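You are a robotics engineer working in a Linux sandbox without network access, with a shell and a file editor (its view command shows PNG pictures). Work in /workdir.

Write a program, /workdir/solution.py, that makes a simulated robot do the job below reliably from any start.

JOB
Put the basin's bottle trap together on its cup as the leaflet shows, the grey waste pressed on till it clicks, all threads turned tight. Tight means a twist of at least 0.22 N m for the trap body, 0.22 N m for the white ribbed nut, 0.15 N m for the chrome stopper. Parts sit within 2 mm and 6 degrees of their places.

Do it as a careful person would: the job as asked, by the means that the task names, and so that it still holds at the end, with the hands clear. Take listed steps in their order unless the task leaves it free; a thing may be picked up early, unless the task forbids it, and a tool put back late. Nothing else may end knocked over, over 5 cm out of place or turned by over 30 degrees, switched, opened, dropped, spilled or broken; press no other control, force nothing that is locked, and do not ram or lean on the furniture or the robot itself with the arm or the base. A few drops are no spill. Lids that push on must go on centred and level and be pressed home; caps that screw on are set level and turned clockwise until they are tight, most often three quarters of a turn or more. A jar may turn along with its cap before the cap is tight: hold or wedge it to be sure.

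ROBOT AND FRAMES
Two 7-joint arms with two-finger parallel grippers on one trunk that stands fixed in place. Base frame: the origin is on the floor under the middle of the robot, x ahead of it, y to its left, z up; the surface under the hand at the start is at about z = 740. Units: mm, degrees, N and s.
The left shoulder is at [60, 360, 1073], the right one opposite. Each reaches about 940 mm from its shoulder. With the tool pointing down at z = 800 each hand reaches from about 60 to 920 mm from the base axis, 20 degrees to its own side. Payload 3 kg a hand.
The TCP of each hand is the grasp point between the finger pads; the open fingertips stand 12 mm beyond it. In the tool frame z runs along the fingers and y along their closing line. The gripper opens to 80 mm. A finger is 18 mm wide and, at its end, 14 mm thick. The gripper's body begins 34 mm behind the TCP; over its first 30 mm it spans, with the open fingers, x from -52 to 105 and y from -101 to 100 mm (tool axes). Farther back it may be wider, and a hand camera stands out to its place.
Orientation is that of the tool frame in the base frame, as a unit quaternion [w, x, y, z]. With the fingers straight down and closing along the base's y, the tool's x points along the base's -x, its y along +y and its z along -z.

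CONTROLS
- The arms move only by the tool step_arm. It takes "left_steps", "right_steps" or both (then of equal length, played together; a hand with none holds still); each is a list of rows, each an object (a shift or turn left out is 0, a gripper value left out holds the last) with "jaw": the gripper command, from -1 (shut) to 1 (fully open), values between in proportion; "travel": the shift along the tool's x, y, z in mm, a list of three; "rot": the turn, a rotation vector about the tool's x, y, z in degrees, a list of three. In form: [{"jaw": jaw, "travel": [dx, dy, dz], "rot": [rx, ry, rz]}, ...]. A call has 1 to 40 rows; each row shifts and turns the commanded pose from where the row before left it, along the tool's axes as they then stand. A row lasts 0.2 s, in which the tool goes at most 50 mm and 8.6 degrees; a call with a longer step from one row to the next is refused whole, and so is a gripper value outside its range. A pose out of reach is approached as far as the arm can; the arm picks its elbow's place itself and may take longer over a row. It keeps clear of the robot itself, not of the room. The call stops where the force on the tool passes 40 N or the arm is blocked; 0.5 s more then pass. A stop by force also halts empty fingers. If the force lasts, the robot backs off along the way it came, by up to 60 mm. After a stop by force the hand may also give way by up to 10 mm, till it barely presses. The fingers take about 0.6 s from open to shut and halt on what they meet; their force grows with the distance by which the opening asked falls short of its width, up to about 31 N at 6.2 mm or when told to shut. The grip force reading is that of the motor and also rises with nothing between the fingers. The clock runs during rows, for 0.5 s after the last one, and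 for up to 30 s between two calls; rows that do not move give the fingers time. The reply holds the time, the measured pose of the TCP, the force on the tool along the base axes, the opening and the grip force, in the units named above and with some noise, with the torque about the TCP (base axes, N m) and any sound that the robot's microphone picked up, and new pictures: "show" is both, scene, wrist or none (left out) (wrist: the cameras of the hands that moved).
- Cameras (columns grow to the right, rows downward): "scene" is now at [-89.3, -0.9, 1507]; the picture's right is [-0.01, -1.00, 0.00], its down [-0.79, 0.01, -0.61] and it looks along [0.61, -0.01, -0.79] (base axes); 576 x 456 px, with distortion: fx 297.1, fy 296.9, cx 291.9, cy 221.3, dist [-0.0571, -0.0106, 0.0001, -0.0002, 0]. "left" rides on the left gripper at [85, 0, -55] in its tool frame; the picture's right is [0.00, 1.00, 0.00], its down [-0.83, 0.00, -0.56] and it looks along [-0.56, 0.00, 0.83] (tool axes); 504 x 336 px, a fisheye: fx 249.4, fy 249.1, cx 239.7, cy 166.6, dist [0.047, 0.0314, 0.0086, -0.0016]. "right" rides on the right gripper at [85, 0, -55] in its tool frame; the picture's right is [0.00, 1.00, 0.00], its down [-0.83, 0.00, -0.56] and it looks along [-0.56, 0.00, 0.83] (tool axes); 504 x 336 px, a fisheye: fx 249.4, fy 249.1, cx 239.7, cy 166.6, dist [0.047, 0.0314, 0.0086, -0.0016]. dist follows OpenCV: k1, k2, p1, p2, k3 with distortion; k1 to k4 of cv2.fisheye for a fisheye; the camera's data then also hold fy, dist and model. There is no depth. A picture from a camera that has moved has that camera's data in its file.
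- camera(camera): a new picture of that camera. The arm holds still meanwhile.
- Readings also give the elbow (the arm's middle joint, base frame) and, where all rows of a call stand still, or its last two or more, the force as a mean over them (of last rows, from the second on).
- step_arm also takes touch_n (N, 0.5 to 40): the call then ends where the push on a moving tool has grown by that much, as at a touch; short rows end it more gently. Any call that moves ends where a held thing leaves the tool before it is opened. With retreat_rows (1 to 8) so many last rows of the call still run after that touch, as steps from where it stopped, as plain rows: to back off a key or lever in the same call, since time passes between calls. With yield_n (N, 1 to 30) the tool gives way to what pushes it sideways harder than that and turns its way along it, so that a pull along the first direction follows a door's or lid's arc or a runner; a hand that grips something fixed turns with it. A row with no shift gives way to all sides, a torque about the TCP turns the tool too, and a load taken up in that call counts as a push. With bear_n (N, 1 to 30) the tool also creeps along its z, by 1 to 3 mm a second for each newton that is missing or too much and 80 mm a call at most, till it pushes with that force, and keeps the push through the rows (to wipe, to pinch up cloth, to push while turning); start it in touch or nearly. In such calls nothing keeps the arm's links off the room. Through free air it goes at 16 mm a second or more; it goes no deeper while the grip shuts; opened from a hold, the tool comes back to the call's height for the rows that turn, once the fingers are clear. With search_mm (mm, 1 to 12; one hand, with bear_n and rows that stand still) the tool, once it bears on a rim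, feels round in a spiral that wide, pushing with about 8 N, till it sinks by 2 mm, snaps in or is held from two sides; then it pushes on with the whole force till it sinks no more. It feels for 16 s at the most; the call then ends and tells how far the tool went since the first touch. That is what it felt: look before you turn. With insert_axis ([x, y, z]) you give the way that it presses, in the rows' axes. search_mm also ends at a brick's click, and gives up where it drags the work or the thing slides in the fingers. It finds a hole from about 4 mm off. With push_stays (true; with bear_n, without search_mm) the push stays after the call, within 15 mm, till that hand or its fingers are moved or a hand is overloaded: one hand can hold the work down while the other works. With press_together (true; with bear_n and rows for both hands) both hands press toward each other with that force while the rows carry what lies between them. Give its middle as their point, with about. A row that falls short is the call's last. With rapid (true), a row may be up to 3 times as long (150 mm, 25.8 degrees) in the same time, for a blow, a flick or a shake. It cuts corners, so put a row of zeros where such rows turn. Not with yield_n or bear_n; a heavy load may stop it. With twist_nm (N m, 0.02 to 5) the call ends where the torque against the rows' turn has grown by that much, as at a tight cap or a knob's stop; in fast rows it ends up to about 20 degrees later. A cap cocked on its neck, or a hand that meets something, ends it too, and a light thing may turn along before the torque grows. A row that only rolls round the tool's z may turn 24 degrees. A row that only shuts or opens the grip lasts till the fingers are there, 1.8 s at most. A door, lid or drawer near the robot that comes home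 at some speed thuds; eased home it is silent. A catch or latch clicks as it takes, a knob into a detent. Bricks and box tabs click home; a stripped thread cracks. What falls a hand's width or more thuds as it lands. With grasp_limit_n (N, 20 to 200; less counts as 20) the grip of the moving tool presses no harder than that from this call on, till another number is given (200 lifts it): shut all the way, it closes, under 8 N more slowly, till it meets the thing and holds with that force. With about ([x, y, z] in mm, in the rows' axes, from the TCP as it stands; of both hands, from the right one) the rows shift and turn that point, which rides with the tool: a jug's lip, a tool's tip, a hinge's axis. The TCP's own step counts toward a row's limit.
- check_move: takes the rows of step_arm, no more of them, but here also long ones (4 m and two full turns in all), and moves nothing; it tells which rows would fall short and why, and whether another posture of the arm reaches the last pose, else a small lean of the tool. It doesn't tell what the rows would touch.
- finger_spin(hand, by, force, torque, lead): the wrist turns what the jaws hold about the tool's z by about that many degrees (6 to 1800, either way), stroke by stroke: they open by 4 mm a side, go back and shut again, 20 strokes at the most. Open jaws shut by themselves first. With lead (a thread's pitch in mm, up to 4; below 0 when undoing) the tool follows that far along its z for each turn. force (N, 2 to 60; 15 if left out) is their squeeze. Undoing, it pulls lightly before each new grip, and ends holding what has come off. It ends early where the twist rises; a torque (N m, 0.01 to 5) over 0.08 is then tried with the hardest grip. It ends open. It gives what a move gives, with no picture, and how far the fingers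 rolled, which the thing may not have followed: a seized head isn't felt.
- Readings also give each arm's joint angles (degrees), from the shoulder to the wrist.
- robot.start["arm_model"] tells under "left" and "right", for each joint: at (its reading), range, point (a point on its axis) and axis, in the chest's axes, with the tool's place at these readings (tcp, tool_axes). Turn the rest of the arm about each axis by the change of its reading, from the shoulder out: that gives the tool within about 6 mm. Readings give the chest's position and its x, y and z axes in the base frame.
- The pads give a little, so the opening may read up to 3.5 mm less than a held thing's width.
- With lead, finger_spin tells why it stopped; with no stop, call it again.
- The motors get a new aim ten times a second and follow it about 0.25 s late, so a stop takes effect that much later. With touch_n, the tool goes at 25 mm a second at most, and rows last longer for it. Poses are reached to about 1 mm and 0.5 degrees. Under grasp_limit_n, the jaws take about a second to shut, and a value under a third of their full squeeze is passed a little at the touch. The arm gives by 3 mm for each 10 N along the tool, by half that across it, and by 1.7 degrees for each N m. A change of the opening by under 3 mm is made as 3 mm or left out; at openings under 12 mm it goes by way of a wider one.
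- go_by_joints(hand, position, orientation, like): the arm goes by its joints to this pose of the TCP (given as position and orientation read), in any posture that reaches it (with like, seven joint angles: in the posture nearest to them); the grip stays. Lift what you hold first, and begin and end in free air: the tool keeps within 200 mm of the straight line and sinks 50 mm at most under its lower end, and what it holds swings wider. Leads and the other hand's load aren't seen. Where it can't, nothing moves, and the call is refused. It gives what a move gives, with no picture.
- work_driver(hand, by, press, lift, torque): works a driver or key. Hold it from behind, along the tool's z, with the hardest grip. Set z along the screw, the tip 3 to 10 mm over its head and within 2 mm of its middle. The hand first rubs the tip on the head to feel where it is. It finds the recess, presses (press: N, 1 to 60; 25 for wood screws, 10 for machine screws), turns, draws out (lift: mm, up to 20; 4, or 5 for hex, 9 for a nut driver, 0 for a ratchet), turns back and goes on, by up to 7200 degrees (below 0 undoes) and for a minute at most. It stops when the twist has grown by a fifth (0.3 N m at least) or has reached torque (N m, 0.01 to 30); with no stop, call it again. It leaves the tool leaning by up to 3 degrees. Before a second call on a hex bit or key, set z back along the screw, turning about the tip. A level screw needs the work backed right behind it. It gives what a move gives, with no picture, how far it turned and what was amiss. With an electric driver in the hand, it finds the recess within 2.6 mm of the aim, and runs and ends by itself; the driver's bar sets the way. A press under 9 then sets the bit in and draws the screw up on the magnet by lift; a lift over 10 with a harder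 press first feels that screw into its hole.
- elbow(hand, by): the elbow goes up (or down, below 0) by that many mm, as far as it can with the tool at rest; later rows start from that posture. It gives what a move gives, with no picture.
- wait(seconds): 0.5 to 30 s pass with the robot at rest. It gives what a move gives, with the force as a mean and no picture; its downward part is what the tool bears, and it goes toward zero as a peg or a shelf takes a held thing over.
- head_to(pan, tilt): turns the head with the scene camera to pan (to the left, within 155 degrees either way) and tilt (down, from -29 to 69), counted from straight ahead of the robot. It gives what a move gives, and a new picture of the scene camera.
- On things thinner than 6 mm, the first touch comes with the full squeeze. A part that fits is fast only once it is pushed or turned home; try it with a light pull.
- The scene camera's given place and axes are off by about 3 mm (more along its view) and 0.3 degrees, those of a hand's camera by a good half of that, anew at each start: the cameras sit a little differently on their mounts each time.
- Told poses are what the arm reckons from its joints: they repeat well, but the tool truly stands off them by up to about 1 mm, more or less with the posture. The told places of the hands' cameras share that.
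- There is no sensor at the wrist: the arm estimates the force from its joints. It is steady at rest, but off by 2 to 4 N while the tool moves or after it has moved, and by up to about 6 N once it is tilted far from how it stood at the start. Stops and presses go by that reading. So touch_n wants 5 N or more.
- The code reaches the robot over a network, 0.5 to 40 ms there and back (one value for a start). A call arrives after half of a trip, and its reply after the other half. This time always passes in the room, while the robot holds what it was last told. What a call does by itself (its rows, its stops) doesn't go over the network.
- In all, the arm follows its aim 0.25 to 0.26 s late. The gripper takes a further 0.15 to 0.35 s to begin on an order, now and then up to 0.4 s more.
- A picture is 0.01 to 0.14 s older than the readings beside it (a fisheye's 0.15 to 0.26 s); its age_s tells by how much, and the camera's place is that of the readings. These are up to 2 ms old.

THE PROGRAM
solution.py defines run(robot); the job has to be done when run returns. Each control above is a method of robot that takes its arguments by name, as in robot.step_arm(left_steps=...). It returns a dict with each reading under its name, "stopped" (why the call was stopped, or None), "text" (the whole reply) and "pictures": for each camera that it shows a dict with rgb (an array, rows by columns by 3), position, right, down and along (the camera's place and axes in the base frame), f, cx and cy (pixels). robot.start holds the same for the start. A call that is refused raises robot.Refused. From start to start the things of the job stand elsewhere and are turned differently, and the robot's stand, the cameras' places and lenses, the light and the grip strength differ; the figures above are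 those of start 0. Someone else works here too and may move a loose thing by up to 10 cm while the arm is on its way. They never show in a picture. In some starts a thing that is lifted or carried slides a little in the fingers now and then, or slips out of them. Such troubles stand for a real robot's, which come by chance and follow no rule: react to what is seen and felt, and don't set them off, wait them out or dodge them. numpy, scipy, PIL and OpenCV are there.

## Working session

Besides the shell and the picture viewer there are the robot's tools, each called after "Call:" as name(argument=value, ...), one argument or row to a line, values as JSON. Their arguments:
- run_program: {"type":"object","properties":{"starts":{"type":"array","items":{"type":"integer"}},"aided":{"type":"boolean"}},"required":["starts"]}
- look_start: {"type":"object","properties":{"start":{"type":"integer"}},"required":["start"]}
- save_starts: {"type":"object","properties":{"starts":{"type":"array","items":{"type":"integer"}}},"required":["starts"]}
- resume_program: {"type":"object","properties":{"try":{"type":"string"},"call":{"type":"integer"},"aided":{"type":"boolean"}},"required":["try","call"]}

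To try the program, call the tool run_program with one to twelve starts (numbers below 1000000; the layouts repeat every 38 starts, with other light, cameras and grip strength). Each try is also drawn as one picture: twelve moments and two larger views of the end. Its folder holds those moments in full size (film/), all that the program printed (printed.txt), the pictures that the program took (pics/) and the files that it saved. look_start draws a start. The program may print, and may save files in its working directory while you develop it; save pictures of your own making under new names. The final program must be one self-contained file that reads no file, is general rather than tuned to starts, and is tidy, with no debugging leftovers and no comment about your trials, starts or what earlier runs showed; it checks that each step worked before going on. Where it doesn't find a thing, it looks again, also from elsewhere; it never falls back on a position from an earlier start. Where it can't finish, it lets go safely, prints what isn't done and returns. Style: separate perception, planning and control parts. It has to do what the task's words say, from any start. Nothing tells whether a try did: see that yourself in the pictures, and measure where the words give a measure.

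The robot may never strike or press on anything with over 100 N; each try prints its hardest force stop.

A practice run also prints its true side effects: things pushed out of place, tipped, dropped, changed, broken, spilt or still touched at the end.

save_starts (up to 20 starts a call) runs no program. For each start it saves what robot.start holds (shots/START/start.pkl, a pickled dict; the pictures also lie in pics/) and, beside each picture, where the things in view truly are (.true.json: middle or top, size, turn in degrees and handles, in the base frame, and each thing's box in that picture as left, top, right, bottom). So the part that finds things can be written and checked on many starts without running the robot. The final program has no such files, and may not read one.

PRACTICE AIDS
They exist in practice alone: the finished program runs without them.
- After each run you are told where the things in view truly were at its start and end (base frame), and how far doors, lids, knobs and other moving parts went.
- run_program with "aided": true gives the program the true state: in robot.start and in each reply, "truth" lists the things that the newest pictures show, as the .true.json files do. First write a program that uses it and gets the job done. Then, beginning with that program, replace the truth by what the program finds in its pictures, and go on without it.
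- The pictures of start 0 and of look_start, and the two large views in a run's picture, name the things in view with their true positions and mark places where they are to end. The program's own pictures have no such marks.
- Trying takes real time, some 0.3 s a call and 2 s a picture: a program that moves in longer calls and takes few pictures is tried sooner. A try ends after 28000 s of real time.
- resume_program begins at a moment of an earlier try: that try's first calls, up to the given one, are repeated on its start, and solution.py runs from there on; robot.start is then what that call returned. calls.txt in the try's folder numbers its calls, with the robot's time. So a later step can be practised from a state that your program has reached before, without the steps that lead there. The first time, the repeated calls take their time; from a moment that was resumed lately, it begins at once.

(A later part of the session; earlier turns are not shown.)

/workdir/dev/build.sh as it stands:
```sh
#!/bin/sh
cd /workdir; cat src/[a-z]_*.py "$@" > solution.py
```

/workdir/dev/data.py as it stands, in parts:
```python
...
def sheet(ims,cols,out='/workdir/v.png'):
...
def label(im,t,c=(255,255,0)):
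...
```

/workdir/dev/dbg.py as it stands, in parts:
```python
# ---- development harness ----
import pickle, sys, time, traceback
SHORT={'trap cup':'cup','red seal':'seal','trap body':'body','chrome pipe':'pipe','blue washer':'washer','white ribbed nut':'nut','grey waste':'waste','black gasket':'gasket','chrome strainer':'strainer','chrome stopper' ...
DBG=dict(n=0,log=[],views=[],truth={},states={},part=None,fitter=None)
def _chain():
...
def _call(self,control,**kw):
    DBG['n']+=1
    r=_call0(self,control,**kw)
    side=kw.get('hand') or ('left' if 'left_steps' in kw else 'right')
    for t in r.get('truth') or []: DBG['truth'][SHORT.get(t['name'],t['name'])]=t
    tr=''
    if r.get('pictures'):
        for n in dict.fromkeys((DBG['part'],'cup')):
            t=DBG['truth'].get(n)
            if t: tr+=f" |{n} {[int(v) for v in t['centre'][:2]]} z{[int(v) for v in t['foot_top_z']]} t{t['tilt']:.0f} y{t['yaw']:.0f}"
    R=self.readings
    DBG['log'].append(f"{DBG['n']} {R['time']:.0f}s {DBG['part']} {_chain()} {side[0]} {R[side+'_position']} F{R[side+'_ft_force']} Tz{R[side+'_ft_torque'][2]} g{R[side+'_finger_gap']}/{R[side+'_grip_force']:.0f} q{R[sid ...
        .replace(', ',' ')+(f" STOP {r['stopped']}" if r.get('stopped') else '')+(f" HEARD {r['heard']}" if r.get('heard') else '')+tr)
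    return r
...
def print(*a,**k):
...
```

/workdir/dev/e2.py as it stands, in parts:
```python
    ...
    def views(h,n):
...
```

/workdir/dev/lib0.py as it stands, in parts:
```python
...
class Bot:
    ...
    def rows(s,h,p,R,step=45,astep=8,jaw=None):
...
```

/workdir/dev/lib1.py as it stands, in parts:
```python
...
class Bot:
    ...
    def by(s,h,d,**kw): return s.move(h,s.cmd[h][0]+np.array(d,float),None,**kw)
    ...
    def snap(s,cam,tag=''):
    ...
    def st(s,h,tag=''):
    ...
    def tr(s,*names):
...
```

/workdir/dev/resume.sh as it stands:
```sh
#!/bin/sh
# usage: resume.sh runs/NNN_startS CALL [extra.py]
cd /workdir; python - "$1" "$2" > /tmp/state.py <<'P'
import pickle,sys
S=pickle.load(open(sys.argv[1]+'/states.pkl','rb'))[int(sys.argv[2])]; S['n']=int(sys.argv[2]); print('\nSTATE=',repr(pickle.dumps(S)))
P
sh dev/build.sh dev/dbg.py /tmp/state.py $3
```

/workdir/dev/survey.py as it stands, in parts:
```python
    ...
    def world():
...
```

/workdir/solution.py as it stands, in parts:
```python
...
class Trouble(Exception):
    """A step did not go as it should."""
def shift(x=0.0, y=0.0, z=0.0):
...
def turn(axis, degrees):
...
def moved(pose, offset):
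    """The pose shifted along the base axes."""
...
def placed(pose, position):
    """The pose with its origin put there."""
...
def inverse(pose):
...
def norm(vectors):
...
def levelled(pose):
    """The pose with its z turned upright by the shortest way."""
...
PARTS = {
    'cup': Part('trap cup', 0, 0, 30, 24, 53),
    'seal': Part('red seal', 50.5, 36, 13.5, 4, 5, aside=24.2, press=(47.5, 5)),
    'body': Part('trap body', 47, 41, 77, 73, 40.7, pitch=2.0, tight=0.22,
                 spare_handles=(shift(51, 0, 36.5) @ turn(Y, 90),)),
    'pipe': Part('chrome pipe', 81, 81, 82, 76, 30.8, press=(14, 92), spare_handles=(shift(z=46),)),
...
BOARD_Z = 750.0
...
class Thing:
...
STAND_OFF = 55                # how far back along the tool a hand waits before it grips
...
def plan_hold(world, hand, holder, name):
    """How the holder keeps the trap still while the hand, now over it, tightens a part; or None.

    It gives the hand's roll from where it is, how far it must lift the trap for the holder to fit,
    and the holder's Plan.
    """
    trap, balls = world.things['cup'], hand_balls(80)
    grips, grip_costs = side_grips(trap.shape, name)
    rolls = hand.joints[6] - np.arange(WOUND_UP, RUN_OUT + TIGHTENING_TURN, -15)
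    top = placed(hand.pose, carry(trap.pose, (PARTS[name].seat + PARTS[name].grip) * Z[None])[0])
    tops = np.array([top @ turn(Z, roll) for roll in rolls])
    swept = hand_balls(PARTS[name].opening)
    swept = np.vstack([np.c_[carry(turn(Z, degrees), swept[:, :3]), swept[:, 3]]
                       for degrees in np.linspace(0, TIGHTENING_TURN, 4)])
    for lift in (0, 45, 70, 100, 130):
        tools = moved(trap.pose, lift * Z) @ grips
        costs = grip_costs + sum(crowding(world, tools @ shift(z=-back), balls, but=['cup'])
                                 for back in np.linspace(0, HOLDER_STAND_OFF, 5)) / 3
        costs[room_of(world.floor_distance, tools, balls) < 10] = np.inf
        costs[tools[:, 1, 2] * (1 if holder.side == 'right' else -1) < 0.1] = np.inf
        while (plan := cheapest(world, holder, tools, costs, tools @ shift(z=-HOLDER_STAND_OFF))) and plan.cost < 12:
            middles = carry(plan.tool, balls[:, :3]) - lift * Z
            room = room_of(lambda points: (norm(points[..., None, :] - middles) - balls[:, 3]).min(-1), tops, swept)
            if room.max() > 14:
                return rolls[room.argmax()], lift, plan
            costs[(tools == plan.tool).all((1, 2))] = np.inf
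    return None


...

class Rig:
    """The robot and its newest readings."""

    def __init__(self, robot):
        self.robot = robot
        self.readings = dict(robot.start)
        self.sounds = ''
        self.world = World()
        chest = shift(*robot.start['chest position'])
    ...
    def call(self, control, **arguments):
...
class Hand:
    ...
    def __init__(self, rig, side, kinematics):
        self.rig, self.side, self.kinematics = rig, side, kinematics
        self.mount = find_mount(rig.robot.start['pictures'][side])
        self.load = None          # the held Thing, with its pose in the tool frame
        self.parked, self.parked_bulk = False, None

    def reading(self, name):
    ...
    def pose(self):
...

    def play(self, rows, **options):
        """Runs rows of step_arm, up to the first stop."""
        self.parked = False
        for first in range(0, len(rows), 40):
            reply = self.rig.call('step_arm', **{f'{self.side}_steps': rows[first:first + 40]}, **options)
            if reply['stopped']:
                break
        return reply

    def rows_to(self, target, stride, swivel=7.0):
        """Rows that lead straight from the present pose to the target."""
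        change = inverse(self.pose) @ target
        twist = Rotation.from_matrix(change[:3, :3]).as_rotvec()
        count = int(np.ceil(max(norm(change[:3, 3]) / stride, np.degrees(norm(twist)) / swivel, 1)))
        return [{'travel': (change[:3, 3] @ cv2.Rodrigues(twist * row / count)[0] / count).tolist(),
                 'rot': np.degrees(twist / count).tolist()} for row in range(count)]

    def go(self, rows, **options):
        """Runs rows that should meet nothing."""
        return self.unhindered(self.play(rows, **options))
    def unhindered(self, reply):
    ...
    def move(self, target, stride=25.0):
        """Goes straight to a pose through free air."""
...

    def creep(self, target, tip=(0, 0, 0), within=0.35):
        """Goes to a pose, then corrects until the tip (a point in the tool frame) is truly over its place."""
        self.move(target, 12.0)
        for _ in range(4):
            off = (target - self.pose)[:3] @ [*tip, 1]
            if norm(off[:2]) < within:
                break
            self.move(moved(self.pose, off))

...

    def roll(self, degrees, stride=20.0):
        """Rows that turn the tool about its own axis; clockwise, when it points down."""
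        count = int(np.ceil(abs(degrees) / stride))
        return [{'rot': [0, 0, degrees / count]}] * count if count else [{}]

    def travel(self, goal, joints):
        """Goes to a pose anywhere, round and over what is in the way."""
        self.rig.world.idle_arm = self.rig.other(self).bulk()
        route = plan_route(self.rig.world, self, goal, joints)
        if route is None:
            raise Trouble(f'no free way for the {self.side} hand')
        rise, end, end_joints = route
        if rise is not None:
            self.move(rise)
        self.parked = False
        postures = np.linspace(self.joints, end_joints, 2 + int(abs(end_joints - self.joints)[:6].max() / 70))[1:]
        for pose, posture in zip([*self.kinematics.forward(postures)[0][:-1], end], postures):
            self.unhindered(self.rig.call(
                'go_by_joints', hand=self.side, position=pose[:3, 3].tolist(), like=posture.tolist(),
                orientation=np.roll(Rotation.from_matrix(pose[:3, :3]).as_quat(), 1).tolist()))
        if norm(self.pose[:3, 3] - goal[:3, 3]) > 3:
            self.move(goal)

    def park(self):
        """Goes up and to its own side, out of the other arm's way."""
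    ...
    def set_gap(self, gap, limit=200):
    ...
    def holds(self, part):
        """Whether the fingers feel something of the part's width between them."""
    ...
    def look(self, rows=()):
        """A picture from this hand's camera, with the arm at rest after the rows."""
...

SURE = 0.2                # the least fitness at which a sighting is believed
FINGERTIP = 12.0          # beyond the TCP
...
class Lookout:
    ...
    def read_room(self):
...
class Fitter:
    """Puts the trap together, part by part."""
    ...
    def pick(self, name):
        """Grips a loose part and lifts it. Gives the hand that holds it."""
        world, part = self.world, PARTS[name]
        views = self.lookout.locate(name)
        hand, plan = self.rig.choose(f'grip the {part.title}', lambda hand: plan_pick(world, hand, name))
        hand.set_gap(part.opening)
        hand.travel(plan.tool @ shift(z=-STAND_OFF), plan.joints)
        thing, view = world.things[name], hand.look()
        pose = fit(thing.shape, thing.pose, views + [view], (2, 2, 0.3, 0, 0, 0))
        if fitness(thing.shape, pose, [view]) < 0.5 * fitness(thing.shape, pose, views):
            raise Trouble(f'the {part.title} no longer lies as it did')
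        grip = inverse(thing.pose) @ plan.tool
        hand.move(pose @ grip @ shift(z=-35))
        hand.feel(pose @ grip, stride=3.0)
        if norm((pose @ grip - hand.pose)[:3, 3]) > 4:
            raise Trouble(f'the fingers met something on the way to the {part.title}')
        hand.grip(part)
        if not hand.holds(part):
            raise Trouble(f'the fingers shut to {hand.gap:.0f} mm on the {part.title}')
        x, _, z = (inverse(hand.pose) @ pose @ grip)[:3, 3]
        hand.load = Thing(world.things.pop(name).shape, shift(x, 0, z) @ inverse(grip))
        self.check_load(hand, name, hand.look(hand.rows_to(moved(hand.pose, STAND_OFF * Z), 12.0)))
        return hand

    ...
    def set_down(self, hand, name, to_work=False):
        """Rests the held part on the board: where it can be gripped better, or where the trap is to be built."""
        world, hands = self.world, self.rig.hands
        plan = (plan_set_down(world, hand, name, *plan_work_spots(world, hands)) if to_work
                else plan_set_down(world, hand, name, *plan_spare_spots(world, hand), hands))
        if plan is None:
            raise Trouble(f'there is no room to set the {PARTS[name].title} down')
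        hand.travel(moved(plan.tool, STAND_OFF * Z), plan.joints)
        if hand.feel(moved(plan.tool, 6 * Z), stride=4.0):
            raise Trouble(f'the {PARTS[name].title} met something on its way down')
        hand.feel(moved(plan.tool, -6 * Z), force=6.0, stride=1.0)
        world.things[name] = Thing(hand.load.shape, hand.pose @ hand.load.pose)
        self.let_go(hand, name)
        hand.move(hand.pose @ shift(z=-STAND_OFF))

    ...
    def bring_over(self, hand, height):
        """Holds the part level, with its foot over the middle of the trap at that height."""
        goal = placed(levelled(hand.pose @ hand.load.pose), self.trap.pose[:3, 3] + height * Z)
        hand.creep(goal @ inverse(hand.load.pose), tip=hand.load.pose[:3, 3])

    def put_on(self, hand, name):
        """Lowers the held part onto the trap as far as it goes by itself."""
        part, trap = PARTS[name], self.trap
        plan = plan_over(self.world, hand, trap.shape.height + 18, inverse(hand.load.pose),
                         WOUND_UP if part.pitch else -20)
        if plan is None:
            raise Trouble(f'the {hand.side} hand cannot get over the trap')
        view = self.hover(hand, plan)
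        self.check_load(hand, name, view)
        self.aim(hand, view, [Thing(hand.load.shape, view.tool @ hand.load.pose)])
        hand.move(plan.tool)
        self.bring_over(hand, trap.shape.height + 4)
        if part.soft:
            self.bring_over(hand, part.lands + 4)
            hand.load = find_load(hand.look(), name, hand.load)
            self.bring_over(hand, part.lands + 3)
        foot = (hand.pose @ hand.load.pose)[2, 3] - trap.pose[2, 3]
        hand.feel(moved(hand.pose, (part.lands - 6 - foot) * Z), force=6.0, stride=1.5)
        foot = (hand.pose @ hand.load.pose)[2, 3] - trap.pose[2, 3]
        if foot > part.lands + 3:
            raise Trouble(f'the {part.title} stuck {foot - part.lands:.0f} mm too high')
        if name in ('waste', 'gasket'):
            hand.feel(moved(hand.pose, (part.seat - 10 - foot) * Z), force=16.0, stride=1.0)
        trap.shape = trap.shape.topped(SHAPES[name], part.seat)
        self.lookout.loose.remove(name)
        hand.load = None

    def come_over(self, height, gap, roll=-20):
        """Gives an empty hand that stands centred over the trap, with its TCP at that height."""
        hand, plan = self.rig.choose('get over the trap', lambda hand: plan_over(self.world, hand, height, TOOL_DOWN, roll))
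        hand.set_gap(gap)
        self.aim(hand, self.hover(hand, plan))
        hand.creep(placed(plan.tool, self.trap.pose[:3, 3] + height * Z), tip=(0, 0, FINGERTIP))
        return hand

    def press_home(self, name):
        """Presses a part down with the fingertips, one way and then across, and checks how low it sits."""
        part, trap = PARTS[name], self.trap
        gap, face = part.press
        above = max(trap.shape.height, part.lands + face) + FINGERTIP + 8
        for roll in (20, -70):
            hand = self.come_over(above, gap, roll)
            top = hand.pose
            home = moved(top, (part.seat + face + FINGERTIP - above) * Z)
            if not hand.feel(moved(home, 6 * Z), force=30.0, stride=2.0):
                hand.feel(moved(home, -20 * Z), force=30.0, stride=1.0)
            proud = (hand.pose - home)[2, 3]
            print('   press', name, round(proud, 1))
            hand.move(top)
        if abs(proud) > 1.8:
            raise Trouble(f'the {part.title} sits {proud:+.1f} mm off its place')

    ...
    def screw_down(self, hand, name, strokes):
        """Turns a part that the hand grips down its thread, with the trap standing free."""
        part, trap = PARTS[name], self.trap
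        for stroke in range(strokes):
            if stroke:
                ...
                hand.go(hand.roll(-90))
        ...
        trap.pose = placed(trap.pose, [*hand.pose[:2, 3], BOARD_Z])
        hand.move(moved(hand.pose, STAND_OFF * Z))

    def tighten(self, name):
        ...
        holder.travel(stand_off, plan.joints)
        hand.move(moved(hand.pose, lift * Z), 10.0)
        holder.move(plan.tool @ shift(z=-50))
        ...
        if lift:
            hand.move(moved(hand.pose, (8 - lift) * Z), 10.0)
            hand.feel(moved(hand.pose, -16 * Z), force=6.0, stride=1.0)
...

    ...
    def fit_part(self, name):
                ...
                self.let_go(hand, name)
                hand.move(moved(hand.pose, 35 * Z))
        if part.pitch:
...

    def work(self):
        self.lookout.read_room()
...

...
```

```bash
cd /workdir; sed -n '22,200p' runs/038_start9/log.txt | cut -c1-230; sed -n '20,24p' runs/038_start9/calls.txt | cut -c1-200
```

```text
## BEGIN cup cpu 15
22 45s cup fetch>pick>locate>look_round>look_at>travel l [567.0 78.3 884.1] F[-0.6 1.8 -2.2] Tz-0.01 g80.0/0 q-1
23 45s cup fetch>pick>locate>look_round>look_at>look l [566.9 78.2 883.8] F[-0.7 1.7 -2.5] Tz-0.03 g80.0/0 q-1 |cup [571, 76] z[750, 802] t0 y141
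24 49s cup fetch>pick>locate>look_round>look_at>travel l [584.5 98.9 880.8] F[-0.5 0.2 -1.2] Tz-0.04 g80.0/0 q-111
25 50s cup fetch>pick>locate>look_round>look_at>look l [584.5 99.0 880.6] F[-0.9 0.2 -1.0] Tz0.05 g80.0/0 q-111 |cup [571, 76] z[750, 802] t0 y141
## study_part 0.58 at[570.2  76.1 776. ] tilt 0
26 52s cup fetch>pick>set_gap l [584.6 99.0 880.6] F[-0.8 0.2 -1.0] Tz0.04 g69.1/0 q-111
27 54s cup fetch>pick>travel l [570.5 75.8 834.7] F[1.2 1.6 -1.6] Tz-0.03 g69.1/0 q-77
28 54s cup fetch>pick>look l [570.5 75.6 835.1] F[1.1 1.8 -1.7] Tz-0.03 g69.1/0 q-77 |cup [571, 76] z[750, 802] t0 y141
29 55s cup fetch>pick>move l [570.0 76.2 815.0] F[0.4 0.8 -2.1] Tz0.0 g69.1/0 q-76
30 58s cup fetch>pick>feel l [570.0 76.5 780.2] F[0.3 0.7 -1.7] Tz0.13 g69.1/0 q-77
31 60s cup fetch>pick>grip>set_gap l [569.5 76.3 780.3] F[0.9 0.4 -0.7] Tz0.07 g52.7/38 q-77
32 61s cup fetch>pick>look l [569.8 76.0 835.1] F[1.0 0.1 -2.6] Tz-0.12 g52.7/38 q-77 |cup [570, 76] z[805, 857] t0 y141
## find_load d[-0.1  0.1 -0.3] at[-0.1  0.1 30. ] lean 1.1 fit 0.56
33 64s cup set_down>travel l [550.5 -0.2 835.5] F[0.5 0.2 -2.4] Tz0.0 g52.7/38 q-25
34 67s cup set_down>feel l [550.2 -0.3 785.9] F[-1.0 -0.1 -0.7] Tz0.05 g52.7/38 q-25
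35 70s cup set_down>feel l [550.0 -0.2 780.5] F[-0.3 0.6 -1.7] Tz0.2 g52.7/37 q-25 STOP stopped in row 10 (left hand): the force on the tool changed by as much as was asked; the commanded pose now lies on the row's line, as far al
36 71s cup set_down>let_go>set_gap l [550.0 -0.2 780.5] F[-0.5 0.8 -1.6] Tz0.2 g68.7/0 q-25
37 72s cup set_down>move l [550.0 1.3 835.0] F[0.9 1.3 -3.7] Tz-0.19 g68.7/0 q-25
## BEGIN seal cpu 17
38 73s seal fetch>pick>locate>look_round>look_at>travel>move l [549.8 1.2 885.1] F[1.4 0.0 -2.3] Tz0.11 g68.7/0 q-25
39 74s seal fetch>pick>locate>look_round>look_at>travel l [480.2 155.0 856.5] F[0.9 -0.7 -1.8] Tz0.06 g68.7/0 q-24
40 75s seal fetch>pick>locate>look_round>look_at>look l [480.3 155.1 856.5] F[1.0 -0.8 -1.8] Tz0.05 g68.7/0 q-24 |seal [466, 178] z[758, 763] t0 y-82 |cup [550, -1] z[750, 802] t0 y-173
41 79s seal fetch>pick>locate>look_round>look_at>travel l [483.2 188.0 857.5] F[-1.0 0.0 -1.4] Tz0.02 g68.7/0 q-143
42 80s seal fetch>pick>locate>look_round>look_at>look l [483.5 187.4 857.5] F[-1.1 -1.1 -1.4] Tz-0.05 g68.7/0 q-143 |seal [466, 178] z[758, 763] t0 y-82 |cup [550, -1] z[750, 802] t0 y-173
## study_part 0.72 at[465.8 178.  760.5] tilt 0
43 82s seal fetch>pick>set_gap l [483.5 187.4 857.5] F[-1.0 -1.0 -1.4] Tz-0.04 g16.0/0 q-143
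44 84s seal fetch>pick>travel l [487.9 169.6 825.9] F[0.5 0.7 -2.9] Tz0.08 g16.0/0 q-87
45 85s seal fetch>pick>look l [488.1 169.6 826.2] F[0.4 0.7 -2.9] Tz0.08 g16.0/0 q-87 |seal [466, 178] z[758, 763] t0 y-82 |cup [550, -1] z[750, 802] t0 y-173
46 86s seal fetch>pick>move l [489.4 169.2 807.5] F[1.5 -0.4 -1.9] Tz0.03 g16.0/0 q-87
47 89s seal fetch>pick>feel l [488.2 169.3 771.0] F[0.5 -0.2 -1.3] Tz0.16 g16.0/0 q-86
48 90s seal fetch>pick>grip>set_gap l [488.2 169.3 771.1] F[0.6 -0.2 -1.4] Tz0.17 g5.0/19 q-86
49 92s seal fetch>pick>look l [488.0 169.0 825.9] F[-0.1 0.0 -3.6] Tz-0.11 g5.0/20 q-86 |seal [465, 178] z[813, 818] t0 y-81 |cup [550, -1] z[750, 802] t0 y-173
## find_load d[-1.4 -1.1  0.9] at[ -1.1 -25.3  13.6] lean 2.2 fit 0.66
50 95s seal put_on>hover>travel l [595.8 -22.9 883.4] F[1.9 1.3 -1.6] Tz-0.03 g5.0/19 q-17
51 96s seal put_on>hover>travel>move l [596.6 -23.1 834.5] F[0.3 -0.4 -1.8] Tz0.15 g5.0/20 q-17
52 96s seal put_on>hover>look l [596.3 -22.7 833.7] F[-0.3 -0.3 -2.3] Tz0.05 g5.0/20 q-17 |seal [576, -37] z[819, 827] t2 y-24 |cup [550, -1] z[750, 802] t0 y-173
## find_load d[-0.8 -0.3  0.7] at[ -1.9 -25.6  14.3] lean 2.5 fit 0.62
## find_top 0.54 at[550.4   0. ] d[0.1 0.8]
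53 97s seal put_on>move l [569.8 13.9 835.2] F[0.9 1.3 -1.8] Tz-0.05 g5.0/20 q-18
54 98s seal put_on>bring_over>creep>move l [570.7 15.9 821.0] F[-0.3 0.6 -1.2] Tz0.14 g5.0/20 q-18
55 99s seal put_on>bring_over>creep>move l [569.4 16.2 822.0] F[0.1 0.9 -1.6] Tz0.06 g5.0/20 q-18
56 100s seal put_on>bring_over>creep>move l [570.6 15.8 821.0] F[-0.5 1.4 -2.0] Tz0.1 g5.0/20 q-18
57 100s seal put_on>bring_over>creep>move l [570.5 14.8 820.8] F[-0.6 1.1 -2.0] Tz-0.03 g5.0/20 q-18
58 101s seal put_on>bring_over>creep>move l [570.5 15.8 821.8] F[0.0 0.4 -2.3] Tz0.02 g5.0/20 q-18
59 103s seal put_on>feel l [570.4 16.1 814.4] F[-0.8 -0.3 -2.4] Tz0.2 g5.0/20 q-18 STOP stopped in row 8 (left hand): the force on the tool changed by as much as was asked; the commanded pose now lies on the row's line, as far alo
60 104s seal let_go>set_gap l [570.3 16.1 814.3] F[-1.1 -0.4 -2.5] Tz0.26 g16.0/0 q-18
61 105s seal move l [570.0 16.0 849.6] F[2.3 0.9 -1.7] Tz0.03 g16.0/0 q-18
62 106s seal press_home>come_over>set_gap l [569.9 16.0 849.7] F[2.1 0.8 -1.6] Tz0.03 g47.0/0 q-18
63 108s seal press_home>come_over>hover>travel l [592.5 -15.0 875.9] F[0.5 -0.7 -1.4] Tz0.03 g47.0/0 q16
64 109s seal press_home>come_over>hover>travel>move l [592.9 -16.1 826.2] F[-0.3 0.7 -1.6] Tz0.19 g47.0/0 q16
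65 110s seal press_home>come_over>hover>look l [592.9 -15.9 826.3] F[-0.3 0.6 -1.5] Tz0.19 g47.0/0 q16 |seal [550, 1] z[783, 814] t22 y-22 |cup [550, -1] z[750, 802] t0 y-173
## find_top 0.48 at[5.517e+02 2.000e-01] d[1.3 0.1]
66 111s seal press_home>come_over>creep>move l [551.7 -0.2 825.8] F[0.7 -0.6 -1.7] Tz-0.2 g47.0/0 q18
67 113s seal press_home>feel l [552.3 -1.7 816.7] F[-3.2 -0.4 14.9] Tz0.01 g47.2/1 q17
68 119s seal press_home>feel l [555.2 -1.6 803.2] F[-0.7 2.1 3.6] Tz0.19 g47.0/0 q17 STOP stopped in row 27 (left hand): the force on the tool changed by as much as was asked; the commanded pose now lies on the row's line, as far 
##    press seal -0.1
69 120s seal press_home>move l [551.2 -0.9 824.5] F[0.3 -0.2 -2.3] Tz-0.16 g47.0/0 q18
70 121s seal press_home>come_over>hover>travel>move l [550.5 -0.5 874.7] F[0.7 1.4 -2.9] Tz-0.05 g47.0/0 q18
71 124s seal press_home>come_over>hover>travel l [536.6 -42.2 876.0] F[0.8 0.5 -1.5] Tz-0.04 g47.0/0 q-69
72 125s seal press_home>come_over>hover>travel>move l [536.4 -42.4 826.3] F[0.4 0.0 -1.6] Tz-0.04 g47.0/0 q-68
73 126s seal press_home>come_over>hover>look l [536.3 -42.3 826.4] F[0.4 0.0 -1.5] Tz-0.04 g47.0/0 q-68 |seal [553, -1] z[786, 791] t0 y-22 |cup [553, -2] z[750, 802] t0 y-173
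## find_top 0.64 at[552.9  -0.8] d[ 1.2 -1. ]
74 127s seal press_home>come_over>creep>move l [552.7 -0.9 826.0] F[-0.4 0.7 -0.5] Tz0.0 g47.0/0 q-72
75 130s seal press_home>feel l [552.8 -1.1 809.3] F[1.2 0.1 -0.3] Tz0.05 g47.0/0 q-72
76 134s seal press_home>feel l [553.7 -1.4 802.9] F[-0.8 0.3 1.7] Tz0.12 g47.0/0 q-72 STOP stopped in row 22 (left hand): the force on the tool changed by as much as was asked; the commanded pose now lies on the row's line, as far
##    press seal -0.6
77 135s seal press_home>move l [551.8 -0.1 825.0] F[1.6 0.6 -3.6] Tz-0.08 g47.0/0 q-72
## BEGIN body cpu 19
78 136s body fetch>pick>locate>look_round>look_at>travel>move l [551.4 -0.6 875.5] F[0.7 0.6 -2.8] Tz0.0 g47.0/0 q-72
79 139s body fetch>pick>locate>look_round>look_at>travel l [623.4 325.5 907.8] F[1.1 0.5 -2.0] Tz0.0 g47.0/0 q-70
80 140s body fetch>pick>locate>look_round>look_at>look l [623.5 326.4 907.7] F[1.7 0.1 -2.0] Tz0.11 g47.0/0 q-70 |body [609, 337] z[741, 809] t93 y-158 |cup [553, -2] z[750, 802] t0 y-173
81 143s body fetch>pick>locate>look_round>look_at>travel l [579.1 344.1 901.4] F[0.9 0.1 -2.1] Tz0.18 g47.0/0 q3
82 143s body fetch>pick>locate>look_round>look_at>look l [579.1 343.9 901.5] F[1.0 0.4 -1.8] Tz0.07 g47.0/0 q3 |body [609, 337] z[741, 809] t93 y-158 |cup [553, -2] z[750, 802] t0 y-173
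## study_part 0.55 at[622.6 343.3 778. ] tilt 93
83 147s body fetch>pick>set_gap l [579.1 343.9 901.4] F[1.0 0.4 -1.7] Tz0.07 g56.9/0 q3
84 150s body fetch>pick>travel l [598.5 413.7 865.7] F[-0.7 1.6 -1.4] Tz-0.34 g56.9/0 q45
85 151s body fetch>pick>travel>move l [598.2 414.6 815.2] F[-0.2 0.8 1.5] Tz-0.18 g56.9/0 q40
86 151s body fetch>pick>look l [598.1 414.3 815.5] F[-0.3 0.8 1.9] Tz-0.25 g56.9/0 q40 |body [609, 337] z[741, 809] t93 y-158 |cup [553, -2] z[750, 802] t0 y-173
87 152s body fetch>pick>move l [603.4 399.9 801.6] F[-1.0 1.1 -1.7] Tz-0.03 g56.9/0 q38
88 155s body fetch>pick>feel l [611.6 375.6 779.0] F[0.4 2.6 -1.1] Tz0.05 g56.9/0 q38
89 157s body fetch>pick>grip>set_gap l [611.5 375.7 778.8] F[0.3 2.7 -1.2] Tz0.02 g40.3/38 q38
90 158s body fetch>pick>look l [611.5 376.1 833.9] F[-0.3 0.8 -1.7] Tz-0.17 g30.2/0 q43 STOP stopped in row 6 (left hand): the held thing left the tool; the commanded pose is now the measured one |body [610, 351] z[741, 809] t93 y
## Trouble the left hand was stopped: stopped in row 6 (left hand): the held thing left the tool; the commanded pose is now the measured one
20 30.4 s go_by_joints
21 31.1 s step_arm
22 44.6 s go_by_joints
23 45.4 s step_arm
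24 48.7 s go_by_joints
```

```bash
cd /workdir; cat > dev/pics.py <<'E'
import sys,pickle,cv2,numpy as np,glob; sys.path.insert(0,'/workdir/dev')
from data import sheet,label
def run_dir(r): return sorted(glob.glob(f'/workdir/runs/{r}' if '_' in r else f'/workdir/runs/*_start{r}'))[-1]
def load(r):
    V=pickle.load(open(run_dir(r)+'/views.pkl','rb'))
    for v in V: v['pic']['rgb']=cv2.imdecode(v['pic']['rgb'],1)
    return V
if __name__=='__main__':
    ims=[]
    for a in sys.argv[1:]:
        r,ns=a.split(':'); V=load(r)
        for n in ns.split(','):
            z=n.endswith('z'); v=min(V,key=lambda v:abs(v['n']-int(n.rstrip('z')))); im=(255*(v['pic']['rgb']/255)**0.7).astype(np.uint8)
            if z: im=cv2.resize(im[150:318,126:378],(504,336),interpolation=cv2.INTER_CUBIC)
            ims.append(label(im,f"{r} {v['n']} {v['part']} {v['tag'][-30:]}"))
    sheet(ims,min(3,len(ims)) if len(ims)!=4 else 2)
E
python dev/pics.py 9:52,65,86,90
```

```text
(no output)
```

View /workdir/v.png

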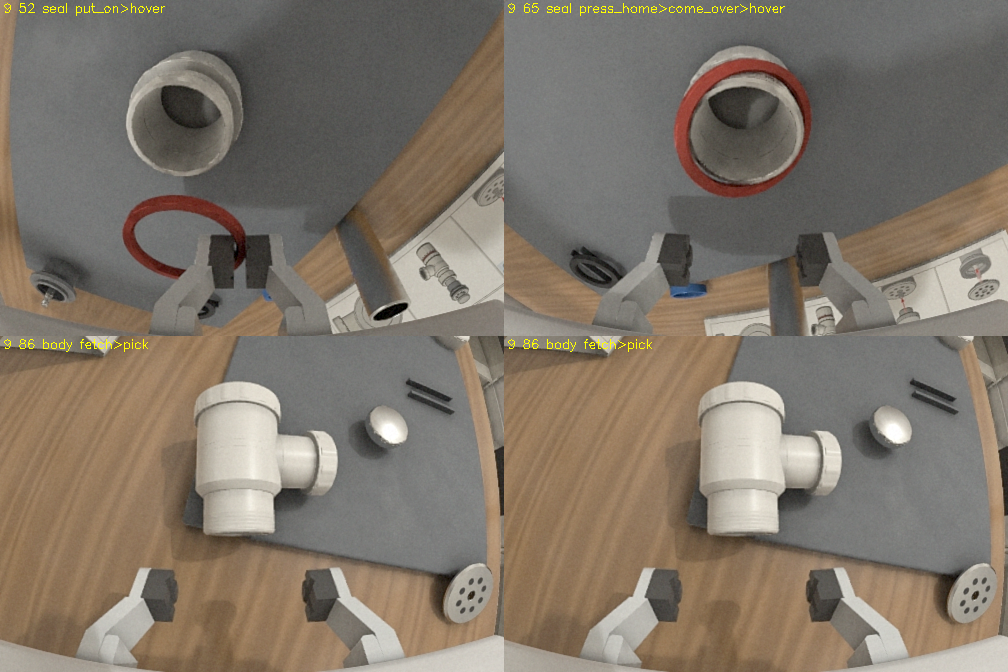

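```bash
cd /workdir; cp solution.py /tmp/keep.py; cat dev/lib1.py > solution.py; cat >> solution.py <<'E'
def run(robot):
    b=Bot(robot); h='left'
    for k in range(8):
        b.by(h,[0,0,10],step=10,free=False); b.snap(h,'l'); b.st(h); b.tr('body')
E
grep -n "body" dev/e[3-9].py | cut -c1-260 | head -20
```

```text
dev/e7.py:15:    b.by(h,[0,0,150],step=25); b.st(h,'lift'); b.snap(h,'lift'); b.tr('body')
dev/e7.py:18:    goj(b,h,spot+[0,0,100],Ru); b.snap(h,'turned'); b.tr('body')
dev/e7.py:20:    b.by(h,[0,0,-20],step=2,touch_n=6); b.st(h,'down'); b.snap(h,'down'); b.tr('body')
dev/e7.py:21:    b.jaw(h,65); b.move(h,b.cmd[h][0]-50*Ru[:,2],step=20); b.snap(h,'off'); b.tr('body')
dev/e8.py:8:    b.move(h,[*cup[:2],910]); b.snap(h,'over'); b.tr('body','cup')
dev/e8.py:11:    b.by(h,[0,0,-20],step=2,touch_n=6); b.st(h,'touch'); b.snap('right','touch'); b.tr('body','cup')
dev/e8.py:12:    b.raw(h,[{}]*5,bear_n=10); b.st(h,'bear'); b.snap('right'); b.tr('body','cup')
dev/e8.py:14:        b.raw(h,[{'rot':[0,0,6]}]*6,bear_n=10,twist_nm=0.4); b.st(h,'turn'); b.snap('right'); b.tr('body','cup')
dev/e9.py:5:        print('z',l['left_position'],'F',l['left_ft_force'],'T',l['left_ft_torque'],'q7',l['left_joint angles'][6],'body',T['trap body']['yaw'],T['trap body']['foot_top_z'],'cup',T['trap cup']['yaw'],T['trap cup']['centre'],(l['stopped'] or '')[:10
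```

Call:
resume_program(
  try="runs/038_start9",
  call=89,
  aided=true,
)

```text
start 9: the program ran to its end; ended at 163 s after 16 calls; force stops 0; side effects: none; picture: runs/039_start9/film.png
truly, at the start (base frame, mm): trap cup middle [571.0, 76.0, 776.0], turned 141.0 degrees; red seal middle [466.0, 178.0, 760.0], turned -82.0 degrees; chrome pipe middle [726.0, -23.0, 786.0], turned -147.0 degrees; blue washer middle [732.0, -131.0, 751.0], turned 165.0 degrees; black gasket middle [663.0, -208.0, 761.0], turned -82.0 degrees; chrome strainer middle [401.0, 363.0, 751.0], turned -141.0 degrees; trap body middle [609.0, 337.0, 775.0], turned -158.0 degrees; white ribbed nut middle [429.0, 31.0, 761.0], turned -96.0 degrees; grey waste middle [513.0, -258.0, 775.0], turned 5.0 degrees; chrome stopper middle [524.0, 259.0, 762.0], turned -101.0 degrees; trap parts board middle [557.0, 39.0, 749.0], turned -82.0 degrees
truly, at the end (base frame, mm): trap cup middle [553.0, -2.0, 776.0], turned -173.0 degrees; red seal middle [553.0, -2.0, 788.0], turned -22.0 degrees; chrome pipe middle [726.0, -23.0, 786.0], turned -147.0 degrees; blue washer middle [732.0, -131.0, 751.0], turned 165.0 degrees; black gasket middle [663.0, -208.0, 761.0], turned -82.0 degrees; chrome strainer middle [401.0, 364.0, 751.0], turned -141.0 degrees; trap body middle [607.0, 349.0, 775.0], turned -161.0 degrees; white ribbed nut middle [430.0, 31.0, 761.0], turned -96.0 degrees; grey waste middle [513.0, -258.0, 775.0], turned 5.0 degrees; chrome stopper middle [524.0, 259.0, 762.0], turned -101.0 degrees; trap parts board middle [557.0, 39.0, 749.0], turned -82.0 degrees; trap leaflet middle [909.0, 56.0, 873.0], turned -86.0 degrees
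 l t 157.4 [611.1, 375.6, 788.1] F [-0.8, 1.7, -1.2] T [-0.04, 0.17, -0.29] gap 40.3 38.3 taken
   TRUE body [610.0, 336.0, 784.0] yaw -159.0 tilt 93 [751.0, 818.0]
 l t 158.2 [611.4, 375.5, 798.9] F [-0.9, 1.1, -1.8] T [-0.13, 0.1, -0.11] gap 40.3 38.7 taken
   TRUE body [610.0, 336.0, 795.0] yaw -159.0 tilt 93 [762.0, 828.0]
 l t 158.9 [611.5, 375.6, 808.9] F [-1.6, -0.8, -1.8] T [-0.03, 0.12, -0.25] gap 41.2 0.1 taken
   TRUE body [608.0, 350.0, 775.0] yaw -161.0 tilt 97 [738.0, 813.0]
STOPPED stopped in row 1 (left hand): the held thing left the tool; the commanded pose is now the measured one
 l t 159.5 [611.5, 375.9, 811.2] F [-1.3, 0.3, -1.2] T [0.01, 0.14, -0.23] gap 11.8 0.1 taken
   TRUE body [608.0, 349.0, 775.0] yaw -161.0 tilt 93 [741.0, 809.0]
 l t 160.2 [611.3, 375.8, 820.8] F [-1.5, 0.1, -1.8] T [-0.12, 0.14, -0.06] gap 0.0 27.8 taken
   TRUE body [607.0, 349.0, 775.0] yaw -161.0 tilt 93 [741.0, 809.0]
 l t 161.0 [611.1, 375.5, 830.5] F [0.3, -0.3, -1.0] T [-0.01, 0.24, -0.21] gap 0.0 28.0 taken
   TRUE body [607.0, 349.0, 775.0] yaw -161.0 tilt 93 [741.0, 809.0]
 l t 161.8 [611.6, 376.2, 840.6] F [-1.1, 0.7, -0.6] T [-0.02, 0.13, -0.12] gap 0.0 27.6 taken
   TRUE body [607.0, 349.0, 775.0] yaw -161.0 tilt 93 [741.0, 809.0]
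 l t 162.5 [611.6, 376.1, 851.7] F [-1.7, 0.8, -2.6] T [-0.21, 0.07, -0.32] gap 0.0 28.1 taken
   TRUE body [607.0, 349.0, 775.0] yaw -161.0 tilt 93 [741.0, 809.0]
```

```bash
cd /workdir; cat > dev/ed.py <<'E'
def sub(f,a,b,n=1):
    f='/workdir/'+(f if '/' in f else 'src/'+f+'.py'); s=open(f).read(); assert s.count(a)==n,(f,a[:70],s.count(a)); open(f,'w').write(s.replace(a,b))
def between(f,a,b,new):
    f='/workdir/'+(f if '/' in f else 'src/'+f+'.py'); s=open(f).read(); assert s.count(a)==1,(a,s.count(a)); i=s.index(a); j=s.index(b,i+1) if b else len(s); open(f,'w').write(s[:i]+new+s[j:])
E
PYTHONPATH=dev python - <<'E'
from ed import *
f='d_control'
sub(f,"        self.parked, self.parked_bulk = False, None\n","        self.commanded = self.pose\n        self.parked, self.parked_bulk = False, None\n")
between(f,"    def play(self","    def rows_to",'''    def play(self, rows, **options):
        """Runs rows of step_arm, up to the first stop."""
        self.parked = False
        for first in range(0, len(rows), 40):
            reply = self.rig.call('step_arm', **{f'{self.side}_steps': rows[first:first + 40]}, **options)
            start = end = self.commanded
            for row in rows[first:first + 40]:
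                end = end @ shift(*row.get('travel', ())) @ turn(row.get('rot', 0 * Z), 1)
            way = (end - start)[:3, 3]
            if touched(reply):
                end = moved(start, way * ((self.pose - start)[:3, 3] @ way) / (way @ way))
            elif reply['stopped'] or norm((self.pose - end)[:3, 3]) > 12:
                end = self.pose
            self.commanded = end
            if reply['stopped']:
                break
        return reply

''')
sub(f,"class Rig:",'''def touched(reply):
    """Whether a call ended at the touch that it was told to feel for."""
    return 'as much as was asked' in (reply['stopped'] or '')


class Rig:''')
sub(f,"inverse(self.pose) @ target","inverse(self.commanded) @ target")
between(f,"    def creep(self","    def roll(",'''    def creep(self, target):
        """Goes slowly to a pose and lets the arm settle there."""
        self.go(self.rows_to(target, 10.0) + [{}] * 2)

    def feel(self, target, force=8.0, stride=2.0):
        """Goes straight toward a pose until it meets something with that force; tells whether it did."""
        reply = self.play(self.rows_to(target, stride), touch_n=force)
        if 'left the tool' in (reply['stopped'] or ''):
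            self.unhindered(reply)
        return bool(reply['stopped'])

    def rise(self, height, stride=25.0):
        self.move(moved(self.commanded, height * Z), stride)

''')
sub(f,'''            self.unhindered(self.rig.call(
                'go_by_joints', hand=self.side, position=pose[:3, 3].tolist(), like=posture.tolist(),
                orientation=np.roll(Rotation.from_matrix(pose[:3, :3]).as_quat(), 1).tolist()))
        if norm(self.pose[:3, 3] - goal[:3, 3]) > 3:
''','''            reply = self.rig.call('go_by_joints', hand=self.side, position=pose[:3, 3].tolist(), like=posture.tolist(),
                                  orientation=np.roll(Rotation.from_matrix(pose[:3, :3]).as_quat(), 1).tolist())
            self.commanded = self.pose if reply['stopped'] else pose
            self.unhindered(reply)
        if not np.allclose(end, goal):
''')
f='e_job'
sub(f,"hand.look(hand.rows_to(moved(hand.pose, STAND_OFF * Z), 12.0))","hand.look(hand.rows_to(moved(hand.commanded, STAND_OFF * Z), 12.0))")
sub(f,"hand.move(hand.pose @ shift(z=-STAND_OFF))","hand.move(hand.commanded @ shift(z=-STAND_OFF))")
sub(f,"levelled(hand.pose @ hand.load.pose)","levelled(hand.commanded @ hand.load.pose)")
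sub(f,", tip=hand.load.pose[:3, 3])",")")
sub(f,", tip=(0, 0, FINGERTIP))",")")
sub(f,"hand.feel(moved(hand.pose,","hand.feel(moved(hand.commanded,",3)
sub(f,"            top = hand.pose\n","            top = hand.commanded\n")
sub(f,"placed(hand.pose,","placed(hand.commanded,",2)
sub(f,"hand.move(moved(hand.pose, STAND_OFF * Z))","hand.rise(STAND_OFF)",2)
sub(f,"hand.move(moved(hand.pose, lift * Z), 10.0)","hand.rise(lift, 10.0)")
sub(f,"hand.move(moved(hand.pose, (8 - lift) * Z), 10.0)","hand.rise(8 - lift, 10.0)")
sub(f,"hand.move(moved(hand.pose, 35 * Z))","hand.rise(35)")
between(f,"    def work(self)",None,'''    def free_hands(self, name):
        """After a mishap: leaves both hands empty and clear, with what they held resting on the board."""
        part = PARTS[name]
        for hand in self.rig.hands:
            if hand.load and hand.holds(part):
                hand.rise(min(1060 - hand.pose[2, 3], 30 + hand.load.shape.height), 10.0)
                self.set_down(hand, name)
            elif not hand.parked:
                if hand.load:
                    self.world.things[name] = Thing(hand.load.shape, shift(*hand.pose[:2, 3], BOARD_Z))
                hand.load = None
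                hand.set_gap(min(hand.gap + 10, 80))
                if hand.pose[2, 3] < 1000:
                    hand.feel(hand.commanded @ shift(z=-40), force=15.0, stride=5.0)

    def finish_part(self, name):
        """Fits a part, trying anew after each mishap."""
        for attempt in range(ATTEMPTS):
            try:
                if attempt:
                    self.free_hands(name)
                return self.fit_part(name)
            except Trouble as trouble:
                print(f'While fitting the {PARTS[name].title}: {trouble}.')
        raise Trouble(f'the {PARTS[name].title} could not be fitted')

    def work(self):
        self.lookout.read_room()
        for name in PARTS:
            self.finish_part(name)
            self.done.append(name)
        for hand in self.rig.hands:
            hand.park()


def run(robot):
    fitter = Fitter(Rig(robot))
    try:
        fitter.work()
    except Trouble as trouble:
        print('Trouble', trouble)
''')
sub(f,"SURE = 0.2 ","ATTEMPTS = 3\nSURE = 0.2 ")
sub('dev/dbg.py','''{R[side+'_position']} F''','''{R[side+'_position']} F''')
sub('dev/dbg.py',"STOP {r['stopped']}","STOP {r['stopped'].split(': ',1)[-1][:40]}")
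sub('dev/dbg.py',"import pickle, sys, time, traceback\n","import pickle, sys, time, traceback\nnp.set_printoptions(suppress=True,linewidth=200)\n")
E
sh dev/build.sh dev/dbg.py; python -c "exec(open('solution.py').read())"
```

```text
(no output)
```

Call:
run_program(
  starts=[9,18],
  aided=true,
)

```text
start 9: the program ran to its end; ended at 406 s after 216 calls; force stops 1, the hardest at 40 N; side effects: trap pipe is still touched; picture: runs/040_start9/film.png
truly, at the start (base frame, mm): trap cup middle [571.0, 76.0, 776.0], turned 141.0 degrees; red seal middle [466.0, 178.0, 760.0], turned -82.0 degrees; chrome pipe middle [726.0, -23.0, 786.0], turned -147.0 degrees; blue washer middle [732.0, -131.0, 751.0], turned 165.0 degrees; black gasket middle [663.0, -208.0, 761.0], turned -82.0 degrees; chrome strainer middle [401.0, 363.0, 751.0], turned -141.0 degrees; trap body middle [609.0, 337.0, 775.0], turned -158.0 degrees; white ribbed nut middle [429.0, 31.0, 761.0], turned -96.0 degrees; grey waste middle [513.0, -258.0, 775.0], turned 5.0 degrees; chrome stopper middle [524.0, 259.0, 762.0], turned -101.0 degrees; trap parts board middle [557.0, 39.0, 749.0], turned -82.0 degrees
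truly, at the end (base frame, mm): trap cup middle [575.0, -2.0, 776.0], turned -56.0 degrees; chrome pipe middle [618.0, 143.0, 766.0], turned 70.0 degrees; blue washer middle [732.0, -131.0, 751.0], turned 165.0 degrees; black gasket middle [663.0, -208.0, 761.0], turned -82.0 degrees; chrome strainer middle [401.0, 364.0, 751.0], turned -141.0 degrees; trap body middle [563.0, -12.0, 833.0], turned -141.0 degrees; white ribbed nut middle [430.0, 31.0, 761.0], turned -96.0 degrees; grey waste middle [513.0, -258.0, 775.0], turned 5.0 degrees; chrome stopper middle [524.0, 259.0, 762.0], turned -101.0 degrees; trap parts board middle [557.0, 39.0, 749.0], turned -82.0 degrees; trap leaflet middle [909.0, 56.0, 873.0], turned -86.0 degrees
64    press seal 12.9
72    press seal -1.0
73 While fitting the red seal: the left hand fell 19 mm short.
82    press seal -0.4
90    press seal -0.6
128    stroke 1 [ 3.6  1.5 -1.8] 3.6 0.47
134    stroke 2 [ 3.8  0.8 -0.1] 2.0 0.49
140    stroke 3 [ 4.9 -0.8  0.2] 0.8 0.5
146    stroke 4 [ 4.3 -0.5  0.4] -0.8 0.47
176    twists [0.   0.15 0.4  0.5  0.72]
197 While fitting the chrome pipe: the left hand was stopped: stopped (left hand): the held thing left the tool; the commanded pose is now the measured one.
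213 While fitting the chrome pipe: the chrome pipe met something on its way down.
216 While fitting the chrome pipe: the chrome pipe met something on its way down.
216 Trouble the chrome pipe could not be fitted
calls 216 pictures 45 cpu 42

start 18: the program ran to its end; ended at 198 s after 101 calls; force stops 0; side effects: none; picture: runs/040_start18/film.png
truly, at the start (base frame, mm): trap cup middle [630.0, 103.0, 776.0], turned -154.0 degrees; red seal middle [537.0, 177.0, 760.0], turned -90.0 degrees; chrome pipe middle [731.0, -165.0, 796.0], turned 159.0 degrees; blue washer middle [686.0, -68.0, 754.0], turned 12.0 degrees; black gasket middle [677.0, -233.0, 761.0], turned -90.0 degrees; chrome strainer middle [627.0, 191.0, 756.0], turned 51.0 degrees; trap body middle [527.0, 348.0, 774.0], turned 152.0 degrees; white ribbed nut middle [487.0, 49.0, 761.0], turned -69.0 degrees; grey waste middle [524.0, -203.0, 775.0], turned 89.0 degrees; chrome stopper middle [729.0, 274.0, 762.0], turned -37.0 degrees; trap parts board middle [607.0, 27.0, 749.0], turned -90.0 degrees
truly, at the end (base frame, mm): trap cup middle [700.0, 67.0, 776.0], turned -154.0 degrees; red seal middle [700.0, 68.0, 788.0], turned -28.0 degrees; chrome pipe middle [731.0, -165.0, 796.0], turned 159.0 degrees; blue washer middle [686.0, -68.0, 754.0], turned 12.0 degrees; black gasket middle [677.0, -233.0, 761.0], turned -90.0 degrees; chrome strainer middle [627.0, 191.0, 756.0], turned 51.0 degrees; trap body middle [527.0, 348.0, 774.0], turned 152.0 degrees; white ribbed nut middle [487.0, 49.0, 761.0], turned -69.0 degrees; grey waste middle [524.0, -203.0, 775.0], turned 89.0 degrees; chrome stopper middle [729.0, 274.0, 762.0], turned -37.0 degrees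; trap parts board middle [607.0, 27.0, 749.0], turned -90.0 degrees; trap leaflet middle [906.0, -20.0, 873.0], turned -93.0 degrees
64    press seal -2.4
65 While fitting the red seal: the left hand fell 18 mm short.
74    press seal -2.1
82    press seal -2.1
83 While fitting the red seal: the red seal sits -2.1 mm off its place.
92    press seal -2.1
100    press seal -2.2
101 While fitting the red seal: the red seal sits -2.2 mm off its place.
101 Trouble the red seal could not be fitted
calls 101 pictures 22 cpu 21
```

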